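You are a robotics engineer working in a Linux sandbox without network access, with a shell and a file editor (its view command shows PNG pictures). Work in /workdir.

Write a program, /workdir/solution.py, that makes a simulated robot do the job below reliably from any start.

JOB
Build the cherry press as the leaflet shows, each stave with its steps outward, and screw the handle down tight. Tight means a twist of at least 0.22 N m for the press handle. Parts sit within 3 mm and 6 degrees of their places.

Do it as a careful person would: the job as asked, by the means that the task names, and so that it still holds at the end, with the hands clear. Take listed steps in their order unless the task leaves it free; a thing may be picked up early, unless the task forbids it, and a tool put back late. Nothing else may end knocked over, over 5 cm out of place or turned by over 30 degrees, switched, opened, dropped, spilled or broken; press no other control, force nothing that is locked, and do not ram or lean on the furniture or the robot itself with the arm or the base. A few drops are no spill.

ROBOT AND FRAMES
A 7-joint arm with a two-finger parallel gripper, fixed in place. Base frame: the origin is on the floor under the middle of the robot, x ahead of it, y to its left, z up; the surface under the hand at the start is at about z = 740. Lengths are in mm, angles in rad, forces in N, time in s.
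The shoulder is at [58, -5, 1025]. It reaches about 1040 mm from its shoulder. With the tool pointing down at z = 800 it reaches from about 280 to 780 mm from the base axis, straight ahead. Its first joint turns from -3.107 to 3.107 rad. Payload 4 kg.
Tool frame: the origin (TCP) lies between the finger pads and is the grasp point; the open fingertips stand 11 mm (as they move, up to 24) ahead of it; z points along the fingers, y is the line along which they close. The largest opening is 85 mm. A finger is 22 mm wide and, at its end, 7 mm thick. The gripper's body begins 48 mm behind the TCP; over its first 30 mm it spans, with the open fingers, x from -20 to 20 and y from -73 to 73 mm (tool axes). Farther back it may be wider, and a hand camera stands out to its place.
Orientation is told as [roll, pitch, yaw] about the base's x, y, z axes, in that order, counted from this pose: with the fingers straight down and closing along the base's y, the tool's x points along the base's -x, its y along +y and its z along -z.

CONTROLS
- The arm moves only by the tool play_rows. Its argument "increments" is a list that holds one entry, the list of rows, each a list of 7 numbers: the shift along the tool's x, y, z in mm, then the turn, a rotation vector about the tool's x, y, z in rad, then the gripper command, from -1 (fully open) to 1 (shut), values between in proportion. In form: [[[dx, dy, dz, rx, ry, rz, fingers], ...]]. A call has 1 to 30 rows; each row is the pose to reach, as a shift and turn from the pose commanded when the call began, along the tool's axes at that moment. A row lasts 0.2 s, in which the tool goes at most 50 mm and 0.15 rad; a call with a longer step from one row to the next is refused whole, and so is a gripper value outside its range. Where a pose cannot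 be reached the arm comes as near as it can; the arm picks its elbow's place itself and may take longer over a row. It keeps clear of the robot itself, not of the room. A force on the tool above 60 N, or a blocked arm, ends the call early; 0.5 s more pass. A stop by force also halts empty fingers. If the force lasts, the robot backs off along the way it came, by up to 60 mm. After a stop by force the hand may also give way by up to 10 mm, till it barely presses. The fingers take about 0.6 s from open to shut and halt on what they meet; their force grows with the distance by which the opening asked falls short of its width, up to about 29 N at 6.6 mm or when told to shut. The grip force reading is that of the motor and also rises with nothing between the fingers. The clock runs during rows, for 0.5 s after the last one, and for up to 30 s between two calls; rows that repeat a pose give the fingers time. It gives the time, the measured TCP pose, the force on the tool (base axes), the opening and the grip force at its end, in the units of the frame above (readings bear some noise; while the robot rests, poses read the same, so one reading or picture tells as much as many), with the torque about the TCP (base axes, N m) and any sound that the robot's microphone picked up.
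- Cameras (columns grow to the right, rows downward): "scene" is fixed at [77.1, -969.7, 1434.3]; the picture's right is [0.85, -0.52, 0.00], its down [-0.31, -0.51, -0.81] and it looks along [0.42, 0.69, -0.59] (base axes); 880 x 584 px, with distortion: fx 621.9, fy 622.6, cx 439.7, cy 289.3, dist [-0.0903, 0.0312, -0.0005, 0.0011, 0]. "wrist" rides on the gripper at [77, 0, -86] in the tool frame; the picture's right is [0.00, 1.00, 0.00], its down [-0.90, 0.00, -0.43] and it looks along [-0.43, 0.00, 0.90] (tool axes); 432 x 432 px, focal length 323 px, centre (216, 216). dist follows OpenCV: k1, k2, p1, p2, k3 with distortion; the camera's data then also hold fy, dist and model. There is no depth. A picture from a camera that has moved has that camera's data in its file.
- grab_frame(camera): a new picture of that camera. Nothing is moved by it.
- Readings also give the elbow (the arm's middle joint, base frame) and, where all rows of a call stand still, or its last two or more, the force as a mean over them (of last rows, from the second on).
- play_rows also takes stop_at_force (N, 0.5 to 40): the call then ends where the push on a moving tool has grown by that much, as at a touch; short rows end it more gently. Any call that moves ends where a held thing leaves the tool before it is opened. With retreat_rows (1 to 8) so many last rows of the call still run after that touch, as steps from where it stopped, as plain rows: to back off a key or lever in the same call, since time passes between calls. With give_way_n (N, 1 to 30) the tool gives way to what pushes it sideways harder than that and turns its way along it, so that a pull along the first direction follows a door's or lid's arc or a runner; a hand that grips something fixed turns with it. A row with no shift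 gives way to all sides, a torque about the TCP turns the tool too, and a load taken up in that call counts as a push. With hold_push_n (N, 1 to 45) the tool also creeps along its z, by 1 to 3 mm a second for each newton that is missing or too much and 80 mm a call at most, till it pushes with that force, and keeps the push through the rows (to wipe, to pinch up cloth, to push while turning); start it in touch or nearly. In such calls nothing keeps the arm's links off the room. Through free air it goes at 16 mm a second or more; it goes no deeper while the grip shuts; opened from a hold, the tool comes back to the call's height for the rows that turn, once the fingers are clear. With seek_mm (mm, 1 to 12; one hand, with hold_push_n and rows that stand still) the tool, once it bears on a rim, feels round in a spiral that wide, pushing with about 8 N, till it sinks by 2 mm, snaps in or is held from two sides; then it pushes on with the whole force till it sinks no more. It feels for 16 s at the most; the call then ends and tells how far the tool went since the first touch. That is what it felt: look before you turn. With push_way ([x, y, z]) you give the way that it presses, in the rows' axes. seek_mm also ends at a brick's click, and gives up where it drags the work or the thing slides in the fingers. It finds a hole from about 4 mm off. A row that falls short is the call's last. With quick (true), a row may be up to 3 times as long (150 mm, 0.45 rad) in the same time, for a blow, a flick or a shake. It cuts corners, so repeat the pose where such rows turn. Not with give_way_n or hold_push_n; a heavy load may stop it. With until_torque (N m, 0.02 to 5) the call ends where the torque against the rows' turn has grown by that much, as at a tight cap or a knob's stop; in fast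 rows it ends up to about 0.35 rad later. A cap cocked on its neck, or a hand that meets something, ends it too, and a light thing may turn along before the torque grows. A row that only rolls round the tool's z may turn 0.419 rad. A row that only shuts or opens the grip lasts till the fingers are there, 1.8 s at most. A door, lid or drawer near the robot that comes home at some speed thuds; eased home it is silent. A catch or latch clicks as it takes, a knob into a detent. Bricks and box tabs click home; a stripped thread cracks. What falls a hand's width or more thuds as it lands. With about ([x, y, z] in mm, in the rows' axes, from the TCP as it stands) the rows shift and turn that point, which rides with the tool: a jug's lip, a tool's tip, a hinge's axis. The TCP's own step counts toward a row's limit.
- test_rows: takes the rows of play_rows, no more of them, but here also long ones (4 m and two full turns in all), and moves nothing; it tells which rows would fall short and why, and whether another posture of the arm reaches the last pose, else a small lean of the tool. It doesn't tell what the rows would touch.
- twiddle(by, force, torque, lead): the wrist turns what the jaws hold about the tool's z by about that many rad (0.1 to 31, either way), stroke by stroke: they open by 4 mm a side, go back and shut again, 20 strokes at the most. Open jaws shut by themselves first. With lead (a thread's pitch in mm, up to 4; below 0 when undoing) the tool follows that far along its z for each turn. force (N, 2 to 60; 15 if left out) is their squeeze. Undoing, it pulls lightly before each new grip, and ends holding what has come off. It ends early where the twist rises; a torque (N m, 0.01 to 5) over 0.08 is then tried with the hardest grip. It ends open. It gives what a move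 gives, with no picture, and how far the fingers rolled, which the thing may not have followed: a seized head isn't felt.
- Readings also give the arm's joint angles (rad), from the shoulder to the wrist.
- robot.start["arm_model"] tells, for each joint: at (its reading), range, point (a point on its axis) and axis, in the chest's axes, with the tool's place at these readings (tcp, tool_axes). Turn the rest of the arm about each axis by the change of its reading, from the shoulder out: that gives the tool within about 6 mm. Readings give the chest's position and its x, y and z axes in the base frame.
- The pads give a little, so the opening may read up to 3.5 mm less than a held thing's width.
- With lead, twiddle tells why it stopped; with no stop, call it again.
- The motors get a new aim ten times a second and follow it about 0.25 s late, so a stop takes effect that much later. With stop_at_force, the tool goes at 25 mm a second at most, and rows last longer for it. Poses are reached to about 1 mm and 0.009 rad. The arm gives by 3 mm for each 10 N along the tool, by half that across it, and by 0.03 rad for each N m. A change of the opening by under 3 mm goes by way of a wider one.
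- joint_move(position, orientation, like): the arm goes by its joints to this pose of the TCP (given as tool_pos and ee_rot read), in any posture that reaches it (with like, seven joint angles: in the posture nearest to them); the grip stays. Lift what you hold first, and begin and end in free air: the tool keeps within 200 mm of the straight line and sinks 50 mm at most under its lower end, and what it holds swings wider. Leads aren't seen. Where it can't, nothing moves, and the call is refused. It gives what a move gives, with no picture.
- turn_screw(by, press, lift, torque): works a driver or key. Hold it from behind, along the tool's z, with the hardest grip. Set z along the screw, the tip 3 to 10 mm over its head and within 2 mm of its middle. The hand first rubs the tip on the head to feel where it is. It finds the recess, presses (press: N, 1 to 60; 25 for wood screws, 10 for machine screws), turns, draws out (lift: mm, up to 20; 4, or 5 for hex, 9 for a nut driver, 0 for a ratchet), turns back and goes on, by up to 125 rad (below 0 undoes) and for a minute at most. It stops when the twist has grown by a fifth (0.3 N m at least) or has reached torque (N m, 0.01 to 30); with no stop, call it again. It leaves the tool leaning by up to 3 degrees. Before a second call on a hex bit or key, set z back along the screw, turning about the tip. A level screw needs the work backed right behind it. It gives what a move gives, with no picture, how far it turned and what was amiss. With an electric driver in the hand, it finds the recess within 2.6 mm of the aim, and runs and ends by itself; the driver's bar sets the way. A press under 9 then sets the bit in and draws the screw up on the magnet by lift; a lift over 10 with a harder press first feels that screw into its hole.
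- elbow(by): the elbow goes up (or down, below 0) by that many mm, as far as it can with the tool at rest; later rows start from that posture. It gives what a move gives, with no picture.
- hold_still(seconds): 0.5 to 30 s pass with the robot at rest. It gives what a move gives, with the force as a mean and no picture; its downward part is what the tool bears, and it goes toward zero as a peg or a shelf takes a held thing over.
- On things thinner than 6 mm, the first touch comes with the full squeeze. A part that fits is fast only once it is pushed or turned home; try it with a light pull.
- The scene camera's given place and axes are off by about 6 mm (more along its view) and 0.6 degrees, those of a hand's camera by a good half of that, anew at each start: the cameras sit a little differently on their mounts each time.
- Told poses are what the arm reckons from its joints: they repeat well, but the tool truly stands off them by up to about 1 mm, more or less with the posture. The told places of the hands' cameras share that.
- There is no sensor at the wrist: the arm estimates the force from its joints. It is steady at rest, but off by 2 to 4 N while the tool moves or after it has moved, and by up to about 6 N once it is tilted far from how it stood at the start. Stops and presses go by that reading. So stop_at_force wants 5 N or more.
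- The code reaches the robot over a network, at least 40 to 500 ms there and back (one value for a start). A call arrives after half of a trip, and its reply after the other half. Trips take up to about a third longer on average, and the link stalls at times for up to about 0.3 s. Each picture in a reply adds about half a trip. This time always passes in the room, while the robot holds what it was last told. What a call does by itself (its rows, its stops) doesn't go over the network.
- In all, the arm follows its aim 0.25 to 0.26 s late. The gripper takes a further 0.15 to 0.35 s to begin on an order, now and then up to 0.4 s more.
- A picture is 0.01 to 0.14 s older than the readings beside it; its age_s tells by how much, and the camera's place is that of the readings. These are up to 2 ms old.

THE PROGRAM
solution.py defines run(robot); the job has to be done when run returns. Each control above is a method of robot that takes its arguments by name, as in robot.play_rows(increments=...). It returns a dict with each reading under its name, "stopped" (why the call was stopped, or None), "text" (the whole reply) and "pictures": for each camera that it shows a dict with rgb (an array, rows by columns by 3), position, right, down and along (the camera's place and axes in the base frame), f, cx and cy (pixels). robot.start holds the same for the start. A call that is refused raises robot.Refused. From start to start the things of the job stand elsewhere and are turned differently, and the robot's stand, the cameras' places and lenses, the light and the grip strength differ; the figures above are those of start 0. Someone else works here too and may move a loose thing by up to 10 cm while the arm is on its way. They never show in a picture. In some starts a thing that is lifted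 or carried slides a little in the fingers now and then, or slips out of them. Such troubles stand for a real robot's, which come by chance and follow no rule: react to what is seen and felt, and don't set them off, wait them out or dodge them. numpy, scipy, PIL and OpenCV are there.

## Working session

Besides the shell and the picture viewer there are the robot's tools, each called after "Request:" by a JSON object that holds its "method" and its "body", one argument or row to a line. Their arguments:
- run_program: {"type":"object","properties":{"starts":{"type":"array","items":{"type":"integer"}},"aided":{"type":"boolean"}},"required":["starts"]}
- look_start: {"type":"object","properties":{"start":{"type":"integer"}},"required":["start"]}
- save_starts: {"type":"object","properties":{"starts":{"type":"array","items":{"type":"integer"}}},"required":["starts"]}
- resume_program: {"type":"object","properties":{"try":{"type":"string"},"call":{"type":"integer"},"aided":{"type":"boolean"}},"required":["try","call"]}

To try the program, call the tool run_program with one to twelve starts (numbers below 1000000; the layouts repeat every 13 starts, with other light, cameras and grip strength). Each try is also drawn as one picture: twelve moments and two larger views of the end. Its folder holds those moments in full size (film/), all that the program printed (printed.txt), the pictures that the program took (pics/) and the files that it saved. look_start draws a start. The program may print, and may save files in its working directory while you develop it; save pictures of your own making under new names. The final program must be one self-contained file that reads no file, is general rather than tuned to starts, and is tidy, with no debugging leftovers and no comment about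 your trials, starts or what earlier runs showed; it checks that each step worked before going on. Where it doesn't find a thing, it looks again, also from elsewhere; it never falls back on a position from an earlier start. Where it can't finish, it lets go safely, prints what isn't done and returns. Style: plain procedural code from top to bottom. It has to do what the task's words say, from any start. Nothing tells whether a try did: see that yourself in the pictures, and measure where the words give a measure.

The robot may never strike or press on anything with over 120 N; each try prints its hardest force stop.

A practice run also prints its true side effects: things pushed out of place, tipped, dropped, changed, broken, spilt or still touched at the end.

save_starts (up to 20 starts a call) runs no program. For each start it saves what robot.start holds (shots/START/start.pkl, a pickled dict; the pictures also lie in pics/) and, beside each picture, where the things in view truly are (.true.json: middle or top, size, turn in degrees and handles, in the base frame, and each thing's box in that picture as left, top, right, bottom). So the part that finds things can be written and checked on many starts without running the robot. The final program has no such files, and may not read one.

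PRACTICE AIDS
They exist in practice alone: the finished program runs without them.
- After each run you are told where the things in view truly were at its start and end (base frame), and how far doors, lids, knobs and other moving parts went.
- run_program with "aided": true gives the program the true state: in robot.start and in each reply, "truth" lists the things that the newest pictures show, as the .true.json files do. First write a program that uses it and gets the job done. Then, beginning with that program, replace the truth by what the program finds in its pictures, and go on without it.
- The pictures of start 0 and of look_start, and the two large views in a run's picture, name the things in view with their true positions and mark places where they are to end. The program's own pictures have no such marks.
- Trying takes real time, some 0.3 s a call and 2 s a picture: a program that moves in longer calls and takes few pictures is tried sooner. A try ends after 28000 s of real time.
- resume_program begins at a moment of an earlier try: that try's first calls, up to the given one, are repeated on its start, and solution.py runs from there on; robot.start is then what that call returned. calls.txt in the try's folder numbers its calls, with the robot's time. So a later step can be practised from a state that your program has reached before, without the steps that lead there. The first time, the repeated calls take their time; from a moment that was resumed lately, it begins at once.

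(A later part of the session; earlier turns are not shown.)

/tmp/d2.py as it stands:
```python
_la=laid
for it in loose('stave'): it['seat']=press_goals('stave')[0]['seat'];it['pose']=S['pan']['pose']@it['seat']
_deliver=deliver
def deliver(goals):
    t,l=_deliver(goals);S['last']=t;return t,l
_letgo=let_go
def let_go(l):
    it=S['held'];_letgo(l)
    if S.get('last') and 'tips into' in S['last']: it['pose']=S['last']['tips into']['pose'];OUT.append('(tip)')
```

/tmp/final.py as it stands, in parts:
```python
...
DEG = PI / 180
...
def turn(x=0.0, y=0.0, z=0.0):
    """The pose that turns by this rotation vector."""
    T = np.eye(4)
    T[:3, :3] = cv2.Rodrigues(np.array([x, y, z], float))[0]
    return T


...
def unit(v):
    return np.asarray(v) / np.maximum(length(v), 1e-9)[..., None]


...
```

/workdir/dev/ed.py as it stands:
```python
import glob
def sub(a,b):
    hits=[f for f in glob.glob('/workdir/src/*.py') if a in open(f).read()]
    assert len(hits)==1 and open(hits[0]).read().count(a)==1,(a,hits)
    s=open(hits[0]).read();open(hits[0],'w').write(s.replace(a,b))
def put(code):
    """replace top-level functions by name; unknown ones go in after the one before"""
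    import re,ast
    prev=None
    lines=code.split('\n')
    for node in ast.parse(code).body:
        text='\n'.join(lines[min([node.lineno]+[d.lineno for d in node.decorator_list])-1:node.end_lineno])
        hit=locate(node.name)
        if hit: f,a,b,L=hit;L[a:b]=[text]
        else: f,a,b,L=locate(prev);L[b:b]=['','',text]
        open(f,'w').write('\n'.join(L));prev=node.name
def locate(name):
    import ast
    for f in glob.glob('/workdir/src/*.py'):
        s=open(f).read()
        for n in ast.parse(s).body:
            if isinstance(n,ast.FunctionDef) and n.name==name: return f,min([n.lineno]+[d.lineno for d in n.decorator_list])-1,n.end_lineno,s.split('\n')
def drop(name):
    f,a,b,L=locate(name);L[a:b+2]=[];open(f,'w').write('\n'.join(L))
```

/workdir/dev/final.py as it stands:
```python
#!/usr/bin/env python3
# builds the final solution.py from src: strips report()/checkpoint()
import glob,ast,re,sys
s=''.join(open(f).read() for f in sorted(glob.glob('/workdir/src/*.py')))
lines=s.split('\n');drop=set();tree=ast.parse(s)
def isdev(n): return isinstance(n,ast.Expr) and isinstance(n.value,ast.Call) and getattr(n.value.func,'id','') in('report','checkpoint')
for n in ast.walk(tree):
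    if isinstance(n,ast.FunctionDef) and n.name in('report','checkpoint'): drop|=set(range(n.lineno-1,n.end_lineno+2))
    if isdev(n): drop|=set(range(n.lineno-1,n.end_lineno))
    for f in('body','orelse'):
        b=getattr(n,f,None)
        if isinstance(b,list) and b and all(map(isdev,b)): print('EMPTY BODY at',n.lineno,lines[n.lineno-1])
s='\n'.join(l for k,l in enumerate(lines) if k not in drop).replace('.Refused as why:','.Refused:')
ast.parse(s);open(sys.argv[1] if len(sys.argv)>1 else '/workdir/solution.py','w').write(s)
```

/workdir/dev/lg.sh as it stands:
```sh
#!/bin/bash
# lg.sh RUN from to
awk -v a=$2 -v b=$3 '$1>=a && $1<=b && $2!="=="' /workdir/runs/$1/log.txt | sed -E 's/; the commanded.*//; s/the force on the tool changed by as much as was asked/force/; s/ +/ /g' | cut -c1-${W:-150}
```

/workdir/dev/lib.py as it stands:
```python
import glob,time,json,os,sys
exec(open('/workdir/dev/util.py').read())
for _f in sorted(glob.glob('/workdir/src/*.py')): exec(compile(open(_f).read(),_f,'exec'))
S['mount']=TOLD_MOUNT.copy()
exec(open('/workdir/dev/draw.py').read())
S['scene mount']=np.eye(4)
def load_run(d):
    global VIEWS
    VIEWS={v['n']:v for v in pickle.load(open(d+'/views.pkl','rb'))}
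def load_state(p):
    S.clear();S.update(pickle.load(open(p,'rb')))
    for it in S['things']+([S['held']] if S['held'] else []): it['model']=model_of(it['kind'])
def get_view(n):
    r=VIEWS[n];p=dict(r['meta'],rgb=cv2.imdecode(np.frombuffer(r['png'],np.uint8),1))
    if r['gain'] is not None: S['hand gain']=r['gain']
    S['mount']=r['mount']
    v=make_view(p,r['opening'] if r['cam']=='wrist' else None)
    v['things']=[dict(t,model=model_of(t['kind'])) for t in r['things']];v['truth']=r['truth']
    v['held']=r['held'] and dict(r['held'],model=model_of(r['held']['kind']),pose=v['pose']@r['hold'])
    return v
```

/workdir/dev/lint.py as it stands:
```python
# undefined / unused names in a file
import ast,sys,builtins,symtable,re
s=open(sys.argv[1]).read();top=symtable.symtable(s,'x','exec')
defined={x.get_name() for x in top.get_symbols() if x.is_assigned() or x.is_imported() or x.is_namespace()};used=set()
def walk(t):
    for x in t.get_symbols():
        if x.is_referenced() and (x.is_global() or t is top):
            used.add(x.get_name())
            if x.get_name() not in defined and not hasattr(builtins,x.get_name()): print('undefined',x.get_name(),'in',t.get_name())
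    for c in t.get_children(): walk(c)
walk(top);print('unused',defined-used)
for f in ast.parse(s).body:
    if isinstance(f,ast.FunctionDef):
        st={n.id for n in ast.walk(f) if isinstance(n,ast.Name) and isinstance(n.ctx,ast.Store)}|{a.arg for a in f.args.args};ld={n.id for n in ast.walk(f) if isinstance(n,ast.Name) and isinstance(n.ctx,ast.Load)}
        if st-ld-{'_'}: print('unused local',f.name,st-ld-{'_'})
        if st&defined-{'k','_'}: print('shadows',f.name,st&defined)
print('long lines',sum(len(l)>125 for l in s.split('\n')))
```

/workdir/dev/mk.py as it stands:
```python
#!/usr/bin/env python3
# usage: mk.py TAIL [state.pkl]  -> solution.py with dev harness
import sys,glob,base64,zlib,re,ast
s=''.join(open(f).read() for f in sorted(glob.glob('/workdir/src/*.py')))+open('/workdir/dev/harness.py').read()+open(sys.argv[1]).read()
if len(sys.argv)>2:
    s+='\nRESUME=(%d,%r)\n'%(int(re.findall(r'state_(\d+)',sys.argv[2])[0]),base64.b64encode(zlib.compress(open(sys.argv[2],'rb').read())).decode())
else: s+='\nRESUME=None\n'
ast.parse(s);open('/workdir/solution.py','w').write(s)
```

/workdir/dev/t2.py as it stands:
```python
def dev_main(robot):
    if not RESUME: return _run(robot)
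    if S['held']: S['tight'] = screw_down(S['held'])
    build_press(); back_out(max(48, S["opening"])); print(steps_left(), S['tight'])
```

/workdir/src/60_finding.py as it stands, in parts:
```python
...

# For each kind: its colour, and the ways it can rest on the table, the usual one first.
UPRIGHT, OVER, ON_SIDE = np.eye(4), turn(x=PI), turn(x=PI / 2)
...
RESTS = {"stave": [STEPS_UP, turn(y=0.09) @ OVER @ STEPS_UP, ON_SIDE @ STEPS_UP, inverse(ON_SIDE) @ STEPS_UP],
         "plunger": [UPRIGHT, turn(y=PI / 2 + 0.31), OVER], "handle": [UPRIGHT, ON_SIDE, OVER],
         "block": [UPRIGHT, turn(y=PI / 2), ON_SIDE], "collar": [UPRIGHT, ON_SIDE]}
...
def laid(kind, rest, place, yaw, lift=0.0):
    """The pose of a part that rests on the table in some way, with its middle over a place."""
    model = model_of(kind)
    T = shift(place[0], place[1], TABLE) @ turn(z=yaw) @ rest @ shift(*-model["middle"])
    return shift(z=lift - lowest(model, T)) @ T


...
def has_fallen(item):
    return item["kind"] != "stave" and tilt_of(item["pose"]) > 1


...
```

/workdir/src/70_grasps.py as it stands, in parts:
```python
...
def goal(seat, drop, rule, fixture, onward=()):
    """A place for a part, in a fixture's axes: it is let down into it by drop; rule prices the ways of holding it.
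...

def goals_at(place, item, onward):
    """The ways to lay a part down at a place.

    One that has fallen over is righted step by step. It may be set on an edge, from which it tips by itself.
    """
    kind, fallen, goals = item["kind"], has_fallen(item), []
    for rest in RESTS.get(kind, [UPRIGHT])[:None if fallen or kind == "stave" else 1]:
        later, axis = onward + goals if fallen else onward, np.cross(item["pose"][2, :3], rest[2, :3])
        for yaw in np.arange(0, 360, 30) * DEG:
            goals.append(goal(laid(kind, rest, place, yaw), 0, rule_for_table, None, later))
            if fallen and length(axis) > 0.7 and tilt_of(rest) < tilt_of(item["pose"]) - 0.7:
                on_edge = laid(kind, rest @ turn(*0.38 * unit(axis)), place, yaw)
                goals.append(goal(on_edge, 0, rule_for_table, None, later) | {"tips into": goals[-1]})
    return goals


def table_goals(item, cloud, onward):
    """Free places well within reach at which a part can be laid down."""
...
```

Request:
{"method": "run_program", "body": {
  "starts": [130,132,134,135,136,139],
  "aided": true
}}

```text
start 130: the program ran to its end; ended at 984 s after 482 calls; force stops 0; side effects: none; picture: runs/021_start130/film.png
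truly, at the start (base frame, mm): cherry press pan middle [592.0, -177.0, 844.0], turned 87.0 degrees; oak stave middle [455.0, 108.0, 747.0], turned 154.0 degrees; oak stave middle [771.0, -98.0, 749.0], turned 105.0 degrees; oak stave middle [783.0, 82.0, 749.0], turned 43.0 degrees; oak stave middle [485.0, 33.0, 749.0], turned 13.0 degrees; oak stave middle [466.0, 166.0, 763.0], turned -16.0 degrees; oak stave middle [665.0, 247.0, 749.0], turned -113.0 degrees; oak stave middle [830.0, 86.0, 757.0], turned -59.0 degrees; oak stave middle [423.0, -117.0, 749.0], turned -93.0 degrees; wide hoop middle [433.0, -476.0, 748.0], turned 70.0 degrees; narrow hoop middle [645.0, -380.0, 748.0], turned -90.0 degrees; pressing plunger middle [724.0, -582.0, 790.0], turned -76.0 degrees; spacer block middle [387.0, 131.0, 748.0], turned 178.0 degrees; spacer block middle [492.0, 317.0, 748.0], turned -156.0 degrees; thrust collar middle [411.0, -260.0, 746.0], turned -64.0 degrees; press handle middle [553.0, -671.0, 756.0], turned 128.0 degrees
truly, at the end (base frame, mm): cherry press pan middle [592.0, -177.0, 844.0], turned 87.0 degrees; oak stave middle [455.0, 108.0, 747.0], turned 152.0 degrees; oak stave middle [771.0, -98.0, 749.0], turned 105.0 degrees; oak stave middle [783.0, 82.0, 749.0], turned 43.0 degrees; oak stave middle [485.0, 33.0, 749.0], turned 13.0 degrees; oak stave middle [497.0, 212.0, 749.0], turned -9.0 degrees; oak stave middle [665.0, 247.0, 749.0], turned -113.0 degrees; oak stave middle [830.0, 86.0, 757.0], turned -59.0 degrees; oak stave middle [423.0, -117.0, 749.0], turned -93.0 degrees; wide hoop middle [433.0, -476.0, 748.0], turned 70.0 degrees; narrow hoop middle [645.0, -380.0, 748.0], turned -90.0 degrees; pressing plunger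 middle [578.0, -176.0, 840.0], turned -6.0 degrees; spacer block middle [579.0, -177.0, 914.0], turned 177.0 degrees; spacer block middle [579.0, -177.0, 898.0], turned -93.0 degrees; thrust collar middle [578.0, -176.0, 928.0], turned -33.0 degrees; press handle middle [578.0, -176.0, 950.0], turned 83.0 degrees
plunger True 161; block True 215; block True 249; collar True 274; handle True 480; True
calls 482 real 1007 cpu 110

start 132: the program ran to its end; ended at 1782 s after 840 calls; force stops 0; side effects: none; picture: runs/021_start132/film.png
truly, at the start (base frame, mm): cherry press pan middle [466.0, 366.0, 844.0], turned -41.0 degrees; oak stave middle [44.0, 483.0, 749.0], turned -71.0 degrees; oak stave middle [578.0, 523.0, 749.0], turned 79.0 degrees; oak stave middle [314.0, 794.0, 749.0], turned 102.0 degrees; oak stave middle [472.0, 591.0, 749.0], turned -30.0 degrees; oak stave middle [121.0, 497.0, 760.0], turned -36.0 degrees; oak stave middle [59.0, 677.0, 749.0], turned 36.0 degrees; oak stave middle [176.0, 349.0, 749.0], turned -70.0 degrees; oak stave middle [472.0, 512.0, 749.0], turned 77.0 degrees; wide hoop middle [542.0, 127.0, 748.0], turned -30.0 degrees; narrow hoop middle [657.0, 264.0, 748.0], turned -46.0 degrees; pressing plunger middle [848.0, 186.0, 790.0], turned -123.0 degrees; spacer block middle [234.0, 447.0, 748.0], turned -38.0 degrees; spacer block middle [125.0, 449.0, 748.0], turned 146.0 degrees; thrust collar middle [326.0, 261.0, 746.0], turned -29.0 degrees; press handle middle [733.0, -17.0, 756.0], turned 97.0 degrees
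truly, at the end (base frame, mm): cherry press pan middle [466.0, 366.0, 844.0], turned -41.0 degrees; oak stave middle [44.0, 483.0, 749.0], turned -71.0 degrees; oak stave middle [578.0, 523.0, 749.0], turned 79.0 degrees; oak stave middle [314.0, 794.0, 749.0], turned 102.0 degrees; oak stave middle [472.0, 591.0, 749.0], turned -30.0 degrees; oak stave middle [132.0, 540.0, 749.0], turned -25.0 degrees; oak stave middle [59.0, 677.0, 749.0], turned 36.0 degrees; oak stave middle [176.0, 349.0, 749.0], turned -70.0 degrees; oak stave middle [472.0, 512.0, 749.0], turned 77.0 degrees; wide hoop middle [542.0, 127.0, 748.0], turned -30.0 degrees; narrow hoop middle [657.0, 264.0, 748.0], turned -46.0 degrees; spacer block middle [283.0, 423.0, 758.0], turned 120.0 degrees; thrust collar middle [326.0, 261.0, 746.0], turned -29.0 degrees; press handle middle [733.0, -17.0, 756.0], turned 97.0 degrees; stave holder middle [313.0, 598.0, 749.0], turned -43.0 degrees
plunger True 161; block True 219; block False 836; False
calls 838 real 1890 cpu 550

start 134: the program ran to its end; ended at 864 s after 451 calls; force stops 0; side effects: none; picture: runs/021_start134/film.png
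truly, at the start (base frame, mm): cherry press pan middle [492.0, -40.0, 844.0], turned -90.0 degrees; oak stave middle [616.0, 411.0, 749.0], turned 91.0 degrees; oak stave middle [401.0, 40.0, 749.0], turned -4.0 degrees; oak stave middle [750.0, 157.0, 749.0], turned 5.0 degrees; oak stave middle [668.0, 262.0, 757.0], turned -42.0 degrees; oak stave middle [537.0, 342.0, 759.0], turned 165.0 degrees; oak stave middle [699.0, 183.0, 747.0], turned -169.0 degrees; oak stave middle [323.0, 225.0, 749.0], turned -93.0 degrees; oak stave middle [711.0, -36.0, 749.0], turned -44.0 degrees; wide hoop middle [368.0, -309.0, 748.0], turned -6.0 degrees; narrow hoop middle [569.0, -323.0, 748.0], turned -80.0 degrees; pressing plunger middle [556.0, -559.0, 790.0], turned 53.0 degrees; spacer block middle [321.0, 53.0, 748.0], turned -164.0 degrees; spacer block middle [329.0, 308.0, 748.0], turned 65.0 degrees; thrust collar middle [298.0, -73.0, 746.0], turned 80.0 degrees; press handle middle [412.0, -573.0, 756.0], turned -136.0 degrees
truly, at the end (base frame, mm): cherry press pan middle [492.0, -40.0, 844.0], turned -90.0 degrees; oak stave middle [616.0, 411.0, 749.0], turned 91.0 degrees; oak stave middle [401.0, 40.0, 749.0], turned -4.0 degrees; oak stave middle [750.0, 157.0, 749.0], turned 5.0 degrees; oak stave middle [668.0, 262.0, 757.0], turned -42.0 degrees; oak stave middle [495.0, 348.0, 753.0], turned -108.0 degrees; oak stave middle [699.0, 183.0, 747.0], turned -169.0 degrees; oak stave middle [323.0, 225.0, 749.0], turned -93.0 degrees; oak stave middle [711.0, -36.0, 749.0], turned -44.0 degrees; wide hoop middle [368.0, -309.0, 748.0], turned -6.0 degrees; narrow hoop middle [569.0, -323.0, 748.0], turned -80.0 degrees; pressing plunger middle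 [506.0, -40.0, 840.0], turned 160.0 degrees; spacer block middle [507.0, -41.0, 914.0], turned -180.0 degrees; spacer block middle [507.0, -40.0, 898.0], turned 91.0 degrees; thrust collar middle [506.0, -40.0, 928.0], turned 47.0 degrees; press handle middle [506.0, -40.0, 950.0], turned -156.0 degrees
plunger True 168; block True 197; block True 230; collar True 259; handle True 449; True
calls 451 real 966 cpu 118

start 135: the program ran to its end; ended at 1740 s after 849 calls; force stops 0; side effects: none; picture: runs/021_start135/film.png
truly, at the start (base frame, mm): cherry press pan middle [381.0, -388.0, 844.0], turned -135.0 degrees; oak stave middle [370.0, -271.0, 749.0], turned -58.0 degrees; oak stave middle [644.0, -350.0, 758.0], turned -149.0 degrees; oak stave middle [503.0, -302.0, 761.0], turned 138.0 degrees; oak stave middle [742.0, -330.0, 749.0], turned -80.0 degrees; oak stave middle [411.0, -83.0, 749.0], turned 107.0 degrees; oak stave middle [757.0, -218.0, 749.0], turned 111.0 degrees; oak stave middle [575.0, -450.0, 749.0], turned -114.0 degrees; oak stave middle [258.0, -281.0, 749.0], turned 118.0 degrees; wide hoop middle [145.0, -446.0, 748.0], turned -25.0 degrees; narrow hoop middle [272.0, -589.0, 748.0], turned -137.0 degrees; pressing plunger middle [124.0, -766.0, 790.0], turned -71.0 degrees; spacer block middle [436.0, -153.0, 748.0], turned -132.0 degrees; spacer block middle [581.0, -24.0, 748.0], turned 22.0 degrees; thrust collar middle [368.0, -195.0, 746.0], turned -53.0 degrees; press handle middle [-4.0, -577.0, 756.0], turned 39.0 degrees
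truly, at the end (base frame, mm): cherry press pan middle [381.0, -388.0, 844.0], turned -135.0 degrees; oak stave middle [370.0, -271.0, 749.0], turned -58.0 degrees; oak stave middle [644.0, -350.0, 758.0], turned -149.0 degrees; oak stave middle [537.0, -346.0, 759.0], turned 134.0 degrees; oak stave middle [742.0, -330.0, 749.0], turned -80.0 degrees; oak stave middle [411.0, -83.0, 749.0], turned 107.0 degrees; oak stave middle [757.0, -218.0, 749.0], turned 111.0 degrees; oak stave middle [575.0, -450.0, 749.0], turned -114.0 degrees; oak stave middle [258.0, -281.0, 749.0], turned 118.0 degrees; wide hoop middle [145.0, -446.0, 748.0], turned -25.0 degrees; narrow hoop middle [272.0, -589.0, 748.0], turned -137.0 degrees; pressing plunger middle [390.0, -399.0, 840.0], turned -15.0 degrees; spacer block middle [390.0, -399.0, 898.0], turned -135.0 degrees; spacer block middle [723.0, -42.0, 758.0], turned -60.0 degrees; thrust collar middle [368.0, -195.0, 746.0], turned -53.0 degrees; press handle middle [-4.0, -577.0, 756.0], turned 39.0 degrees
plunger True 163; block True 222; block False 847; False
calls 849 real 1744 cpu 442

start 136: the program ran to its end; ended at 1635 s after 836 calls; force stops 0; side effects: none; picture: runs/021_start136/film.png
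truly, at the start (base frame, mm): cherry press pan middle [450.0, 379.0, 844.0], turned -45.0 degrees; oak stave middle [437.0, 544.0, 749.0], turned -32.0 degrees; oak stave middle [312.0, 782.0, 749.0], turned 110.0 degrees; oak stave middle [130.0, 711.0, 749.0], turned -43.0 degrees; oak stave middle [325.0, 451.0, 749.0], turned -45.0 degrees; oak stave middle [605.0, 569.0, 749.0], turned 13.0 degrees; oak stave middle [201.0, 401.0, 749.0], turned -92.0 degrees; oak stave middle [206.0, 478.0, 749.0], turned -157.0 degrees; oak stave middle [601.0, 441.0, 752.0], turned -42.0 degrees; wide hoop middle [505.0, 176.0, 748.0], turned -138.0 degrees; narrow hoop middle [739.0, 243.0, 748.0], turned 140.0 degrees; pressing plunger middle [725.0, -78.0, 790.0], turned -123.0 degrees; spacer block middle [323.0, 292.0, 748.0], turned 145.0 degrees; spacer block middle [92.0, 550.0, 748.0], turned -149.0 degrees; thrust collar middle [101.0, 436.0, 746.0], turned 0.0 degrees; press handle middle [622.0, 40.0, 756.0], turned -121.0 degrees
truly, at the end (base frame, mm): cherry press pan middle [450.0, 379.0, 844.0], turned -45.0 degrees; oak stave middle [437.0, 544.0, 749.0], turned -32.0 degrees; oak stave middle [312.0, 782.0, 749.0], turned 110.0 degrees; oak stave middle [130.0, 711.0, 749.0], turned -43.0 degrees; oak stave middle [325.0, 451.0, 749.0], turned -45.0 degrees; oak stave middle [605.0, 569.0, 749.0], turned 13.0 degrees; oak stave middle [201.0, 401.0, 749.0], turned -92.0 degrees; oak stave middle [206.0, 478.0, 749.0], turned -157.0 degrees; oak stave middle [266.0, 571.0, 767.0], turned 51.0 degrees; wide hoop middle [505.0, 176.0, 748.0], turned -138.0 degrees; narrow hoop middle [739.0, 243.0, 748.0], turned 140.0 degrees; pressing plunger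 middle [460.0, 389.0, 840.0], turned -152.0 degrees; spacer block middle [70.0, 586.0, 758.0], turned 0.0 degrees; spacer block middle [461.0, 389.0, 898.0], turned 135.0 degrees; thrust collar middle [101.0, 436.0, 746.0], turned 0.0 degrees; press handle middle [622.0, 40.0, 756.0], turned -121.0 degrees
plunger True 176; block True 213; block False 833; False
calls 835 real 1736 cpu 410

start 139: the program ran to its end; ended at 1317 s after 684 calls; force stops 0; side effects: none; picture: runs/021_start139/film.png
truly, at the start (base frame, mm): cherry press pan middle [379.0, 450.0, 844.0], turned -45.0 degrees; oak stave middle [-7.0, 567.0, 749.0], turned 27.0 degrees; oak stave middle [270.0, 509.0, 749.0], turned 128.0 degrees; oak stave middle [155.0, 556.0, 749.0], turned 61.0 degrees; oak stave middle [265.0, 817.0, 749.0], turned 3.0 degrees; oak stave middle [81.0, 452.0, 749.0], turned 10.0 degrees; oak stave middle [493.0, 617.0, 749.0], turned 31.0 degrees; oak stave middle [416.0, 763.0, 749.0], turned -109.0 degrees; oak stave middle [176.0, 491.0, 749.0], turned -131.0 degrees; wide hoop middle [434.0, 197.0, 748.0], turned 13.0 degrees; narrow hoop middle [592.0, 368.0, 748.0], turned 47.0 degrees; pressing plunger middle [734.0, 232.0, 790.0], turned -29.0 degrees; spacer block middle [266.0, 327.0, 748.0], turned 158.0 degrees; spacer block middle [17.0, 700.0, 748.0], turned 58.0 degrees; thrust collar middle [193.0, 396.0, 746.0], turned -113.0 degrees; press handle middle [666.0, 99.0, 756.0], turned -47.0 degrees
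truly, at the end (base frame, mm): cherry press pan middle [379.0, 450.0, 844.0], turned -45.0 degrees; oak stave middle [-7.0, 567.0, 749.0], turned 27.0 degrees; oak stave middle [270.0, 509.0, 749.0], turned 128.0 degrees; oak stave middle [155.0, 556.0, 749.0], turned 61.0 degrees; oak stave middle [194.0, 641.0, 767.0], turned 52.0 degrees; oak stave middle [81.0, 452.0, 749.0], turned 10.0 degrees; oak stave middle [493.0, 617.0, 749.0], turned 31.0 degrees; oak stave middle [416.0, 763.0, 749.0], turned -109.0 degrees; oak stave middle [176.0, 491.0, 749.0], turned -131.0 degrees; wide hoop middle [434.0, 197.0, 748.0], turned 13.0 degrees; narrow hoop middle [592.0, 368.0, 748.0], turned 47.0 degrees; pressing plunger middle [388.0, 460.0, 840.0], turned 121.0 degrees; spacer block middle [388.0, 460.0, 914.0], turned 45.0 degrees; spacer block middle [389.0, 459.0, 898.0], turned 135.0 degrees; thrust collar middle [388.0, 461.0, 928.0], turned -137.0 degrees; press handle middle [389.0, 460.0, 950.0], turned 99.0 degrees
plunger True 173; block True 263; block True 400; collar True 425; handle True 675; True
calls 677 real 1311 cpu 182
```

```bash
cd /workdir && awk '{print $1,$2,$3,$4}' /tmp/dry2.txt | grep -c OK; grep -v " OK " /tmp/dry2.txt | cut -c1-250; grep -h "NUDGE\|push" runs/021_start13[69]/log.txt | cut -c1-100 | head -12; for s in 130 134 139; do echo $s; grep "plan\|aside" runs/021_start$s/log.txt | sed -E 's/ at\[[^]]*\]//; s/ d\[[^]]*\]//; s/plan //' | tr '\n' ';' ; echo; done; W=130 bash dev/lg.sh 021_start135 275 345 | grep -v pregr
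```

```text
26
74 NUDGE stave e0.85 at[284. 595. 766.] d[ 0.5  0.6 -0.7] tilt 90/90
74 push (0.447 [-0.5 -0.9  0. ] 20)
85 NUDGE stave e0.84 at[274. 584. 767.] d[ 0.2  0.7 -0.4] tilt 90/90
85 push (0.352 [-0.3 -0.9  0. ] 20)
96 NUDGED stave e0.92 at[266. 571. 766.] d[ 0.  -0.3 -1. ] tilt 91/90
68 NUDGE stave e0.92 at[211. 666. 766.] d[ 0.   0.8 -0.6] tilt 90/90
68 push (0.772 [-0.5 -0.9  0. ] 20)
79 NUDGE stave e0.87 at[201. 655. 767.] d[-1.   1.2 -0.4] tilt 90/90
79 push (0.654 [-0.3 -0.9  0. ] 20)
91 NUDGED stave e0.87 at[193. 642. 768.] d[-0.9  0.6  0.6] tilt 91/90
130
110 plunger e0.77 tilt 108/108 (None stem 5.66);141 plunger e0.89 tilt 0/0 (pan stem 0.176);192 block e0.85 tilt 90/90 (pan width 3.13);229 block e0.89 tilt 0/0 (pan width 0.388);255 collar e0.91 tilt 0/0 (pan rim 0.366);329 handle e0.66 tilt 90/90 (None bar 5.88);357 handle e0.78 tilt 0/0 (pan hub 0.192);
134
121 plunger e0.78 tilt 107/107 (None stem 5.21);148 plunger e0.90 tilt 0/0 (pan stem 0.167);178 block e0.88 tilt 0/0 (pan width 0.376);211 block e0.88 tilt 0/0 (pan width 0.75);240 collar e0.86 tilt 0/0 (pan rim 1.74);301 handle e0.66 tilt 90/90 (None bar 4.91);328 handle e0.80 tilt 0/0 (pan hub 0.25);
139
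124 plunger e0.71 tilt 108/107 (None stem 5.23);153 plunger e0.88 tilt 0/0 (pan stem 0.126);212 block e0.67 tilt 90/90 (None width 7.28);241 block e0.66 tilt 90/90 (pan width 3.06);346 block e0.80 tilt 90/90 (None faces 8.06);380 block e0.66 tilt 90/90 (pan width 4.47);406 collar e0.78 tilt 0/0 (pan rim 0.435);488 handle e0.78 tilt 180/180 (None bar 10.4);516 handle e0.65 tilt 90/90 (None bar 4.93);535 aside;546 handle e0.80 tilt 0/0 (pan hub 0.218);
283 plan block e0.90 at[707. -26. 758.] d[ 0. -0.1 -0.3] tilt 90/90 (None faces 26.3)
292 hold 0.875 [ 0.1 -0. -0.2] [0.1 0. 0. ] 16.1
295 hold 0.864 [ 0. 0. -0.2] [0. 0.4 0. ] 16.1
297 hold 0.878 [-0. -0. 0.3] [-0. -0.5 -0. ] 16.1
299 down -4 [ 1.1 0. -0.5] [-0.8, -0.8, 5.3] [0.16, -0.06, -0.02]
300 hold 0.855 [ 0.2 0. -0.5] [0. 0.5 0. ] 16.1
309 rack 0.774 [ 0.4 -0.3 -0. ]
309 plan block e0.92 at[722. -41. 758.] d[-0.7 -0.4 0. ] tilt 90/90 (None faces 26.3)
318 hold 0.876 [ 0.3 -0.1 0.4] [-0.1 0.1 0.1] 16.1
321 hold 0.858 [ 0. -0. -0.] [ 0. -0. -0.] 16.1
323 hold 0.881 [-0. 0. 0.1] [ 0. -0. -0.] 16.1
325 down -4 [ 0.8 -0.2 -0.5] [-2.2, -3.0, 5.5] [0.45, -0.07, 0.02]
326 hold 0.858 [ 0.1 0. -0.3] [ 0. -0. -0.] 16.1
335 plan block e0.85 at[722. -42. 758.] d[0.2 0.2 0. ] tilt 90/90 (None faces 26.3)
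343 hold 0.889 [-0.1 -0. 0.4] [-0. 0.3 0. ] 16.1
```

```bash
cd /workdir && export OMP_NUM_THREADS=1 && cat > /tmp/e.py <<'EOF'
exec(open('/workdir/dev/ed.py').read())
put('''def goals_at(place, item, onward):
    """The ways to lay a part down at a place.

    One that has fallen over is righted from rest to rest. It may be set on an edge, from which it tips by itself.
    """
    kind, fallen, goals = item["kind"], has_fallen(item), []
    rests = RESTS.get(kind, [UPRIGHT])[:None if fallen or kind == "stave" else 1]
    for k, rest in enumerate(rests):
        later = onward + goals if fallen else onward
        for yaw in np.arange(0, 360, 30) * DEG:
            goals.append(goal(laid(kind, rest, place, yaw), 0, rule_for_table, None, later))
            if fallen and k + 1 < len(rests):
                on_edge = rest @ turn(*0.38 * unit(np.cross(rests[k + 1][2, :3], rest[2, :3])))
                stop = goal(laid(kind, on_edge, place, yaw), 0, rule_for_table, None, later)
                goals.append(stop | {"tips into": goals[-1]})
    return goals
''')
sub('# For each kind: its colour, and the ways it can rest on the table, the usual one first.','# For each kind: its colour, and the ways it can rest on the table, from the usual one to the most awkward.')
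EOF
python3 /tmp/e.py; sed -n '3,$p' /tmp/d2.py > dev/dry2.py; echo "STEPS=['plunger','block','block','collar','handle']" >> dev/dry2.py; for s in 132 135 136; do ls runs/021_start$s/state_03* | head -1; done | xargs -P2 -n1 timeout 280 python3 dev/dry.py 2>&1 | tail; rm dev/dry2.py; W=120 bash dev/lg.sh 021_start139 516 546
```

```text
state_0303.pkl 0 OK 22s bl>T10 (tip) bl>T (tip) bl>P co>P ha>P
state_0302.pkl 0 OK 26s bl>T9 bl>T (tip) bl>P co>P ha>P
state_0316.pkl 0 OK 20s bl>T9 bl>T (tip) bl>P co>P ha>P
516 again handle e0.64 at[716. 126. 756.] d[-0.5 0.6 0.6] tilt 90/90 handle e0.65 at[716. 126. 756.] d[-0.5 0.6 0.6] til
516 plan handle e0.65 at[716. 126. 756.] d[-0.5 0.6 0.6] tilt 90/90 (None bar 4.93)
520 pregrasp 0.594 0.8 [-0. 0.1 0. ]
524 hold 0.234 [ 0.2 -0.4 0.2] [-0. 0.3 0. ] 10.4
530 hold 0.221 [-0.1 0.8 0. ] [-0.1 0.1 0.4] 10.4
532 hold 0.215 [ 0. -0.1 -0. ] [-0. -0.1 0.1] 10.4
533 ! play_rows stopped in row 15: force
533 down -25 [ 0.8 -0.3 -2.2] [-1.4, 0.6, -0.2] [-0.31, 0.07, 0.07]
534 slid (3 0.2) 0.203 0.51 1.98 82.2
534 hold 0.51 [ 0.2 2.4 -2.1] [ 0.1 9.6 -3.5] 10.4
534 high 5.82
535 aside
536 ! play_rows stopped in row 8: force
546 plan handle e0.80 at[730. 120. 755.] d[-0.6 0.2 -0.5] tilt 0/0 (pan hub 0.218)
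```

```bash
cd /workdir && export OMP_NUM_THREADS=1 && python3 dev/final.py /tmp/final.py && python3 dev/lint.py /tmp/final.py | grep -v rule_; awk 'length>120' /tmp/final.py; python3 dev/mk.py dev/t2.py; rm -rf /tmp/src_022; cp -r src /tmp/src_022
df -h /workdir | tail -1
```

```text
unused {'run'}
long lines 0
            grasps, stops = usable(item, grasps, cloud, 300 if has_fallen(item) else 40), table_goals(item, cloud, goals)
            higher = [stop for stop in stops if has_fallen(item) and tilt_of(stop["pose"]) < tilt_of(item["pose"]) - 0.7]
/dev/vda        252G   11G   71G  13% /
```

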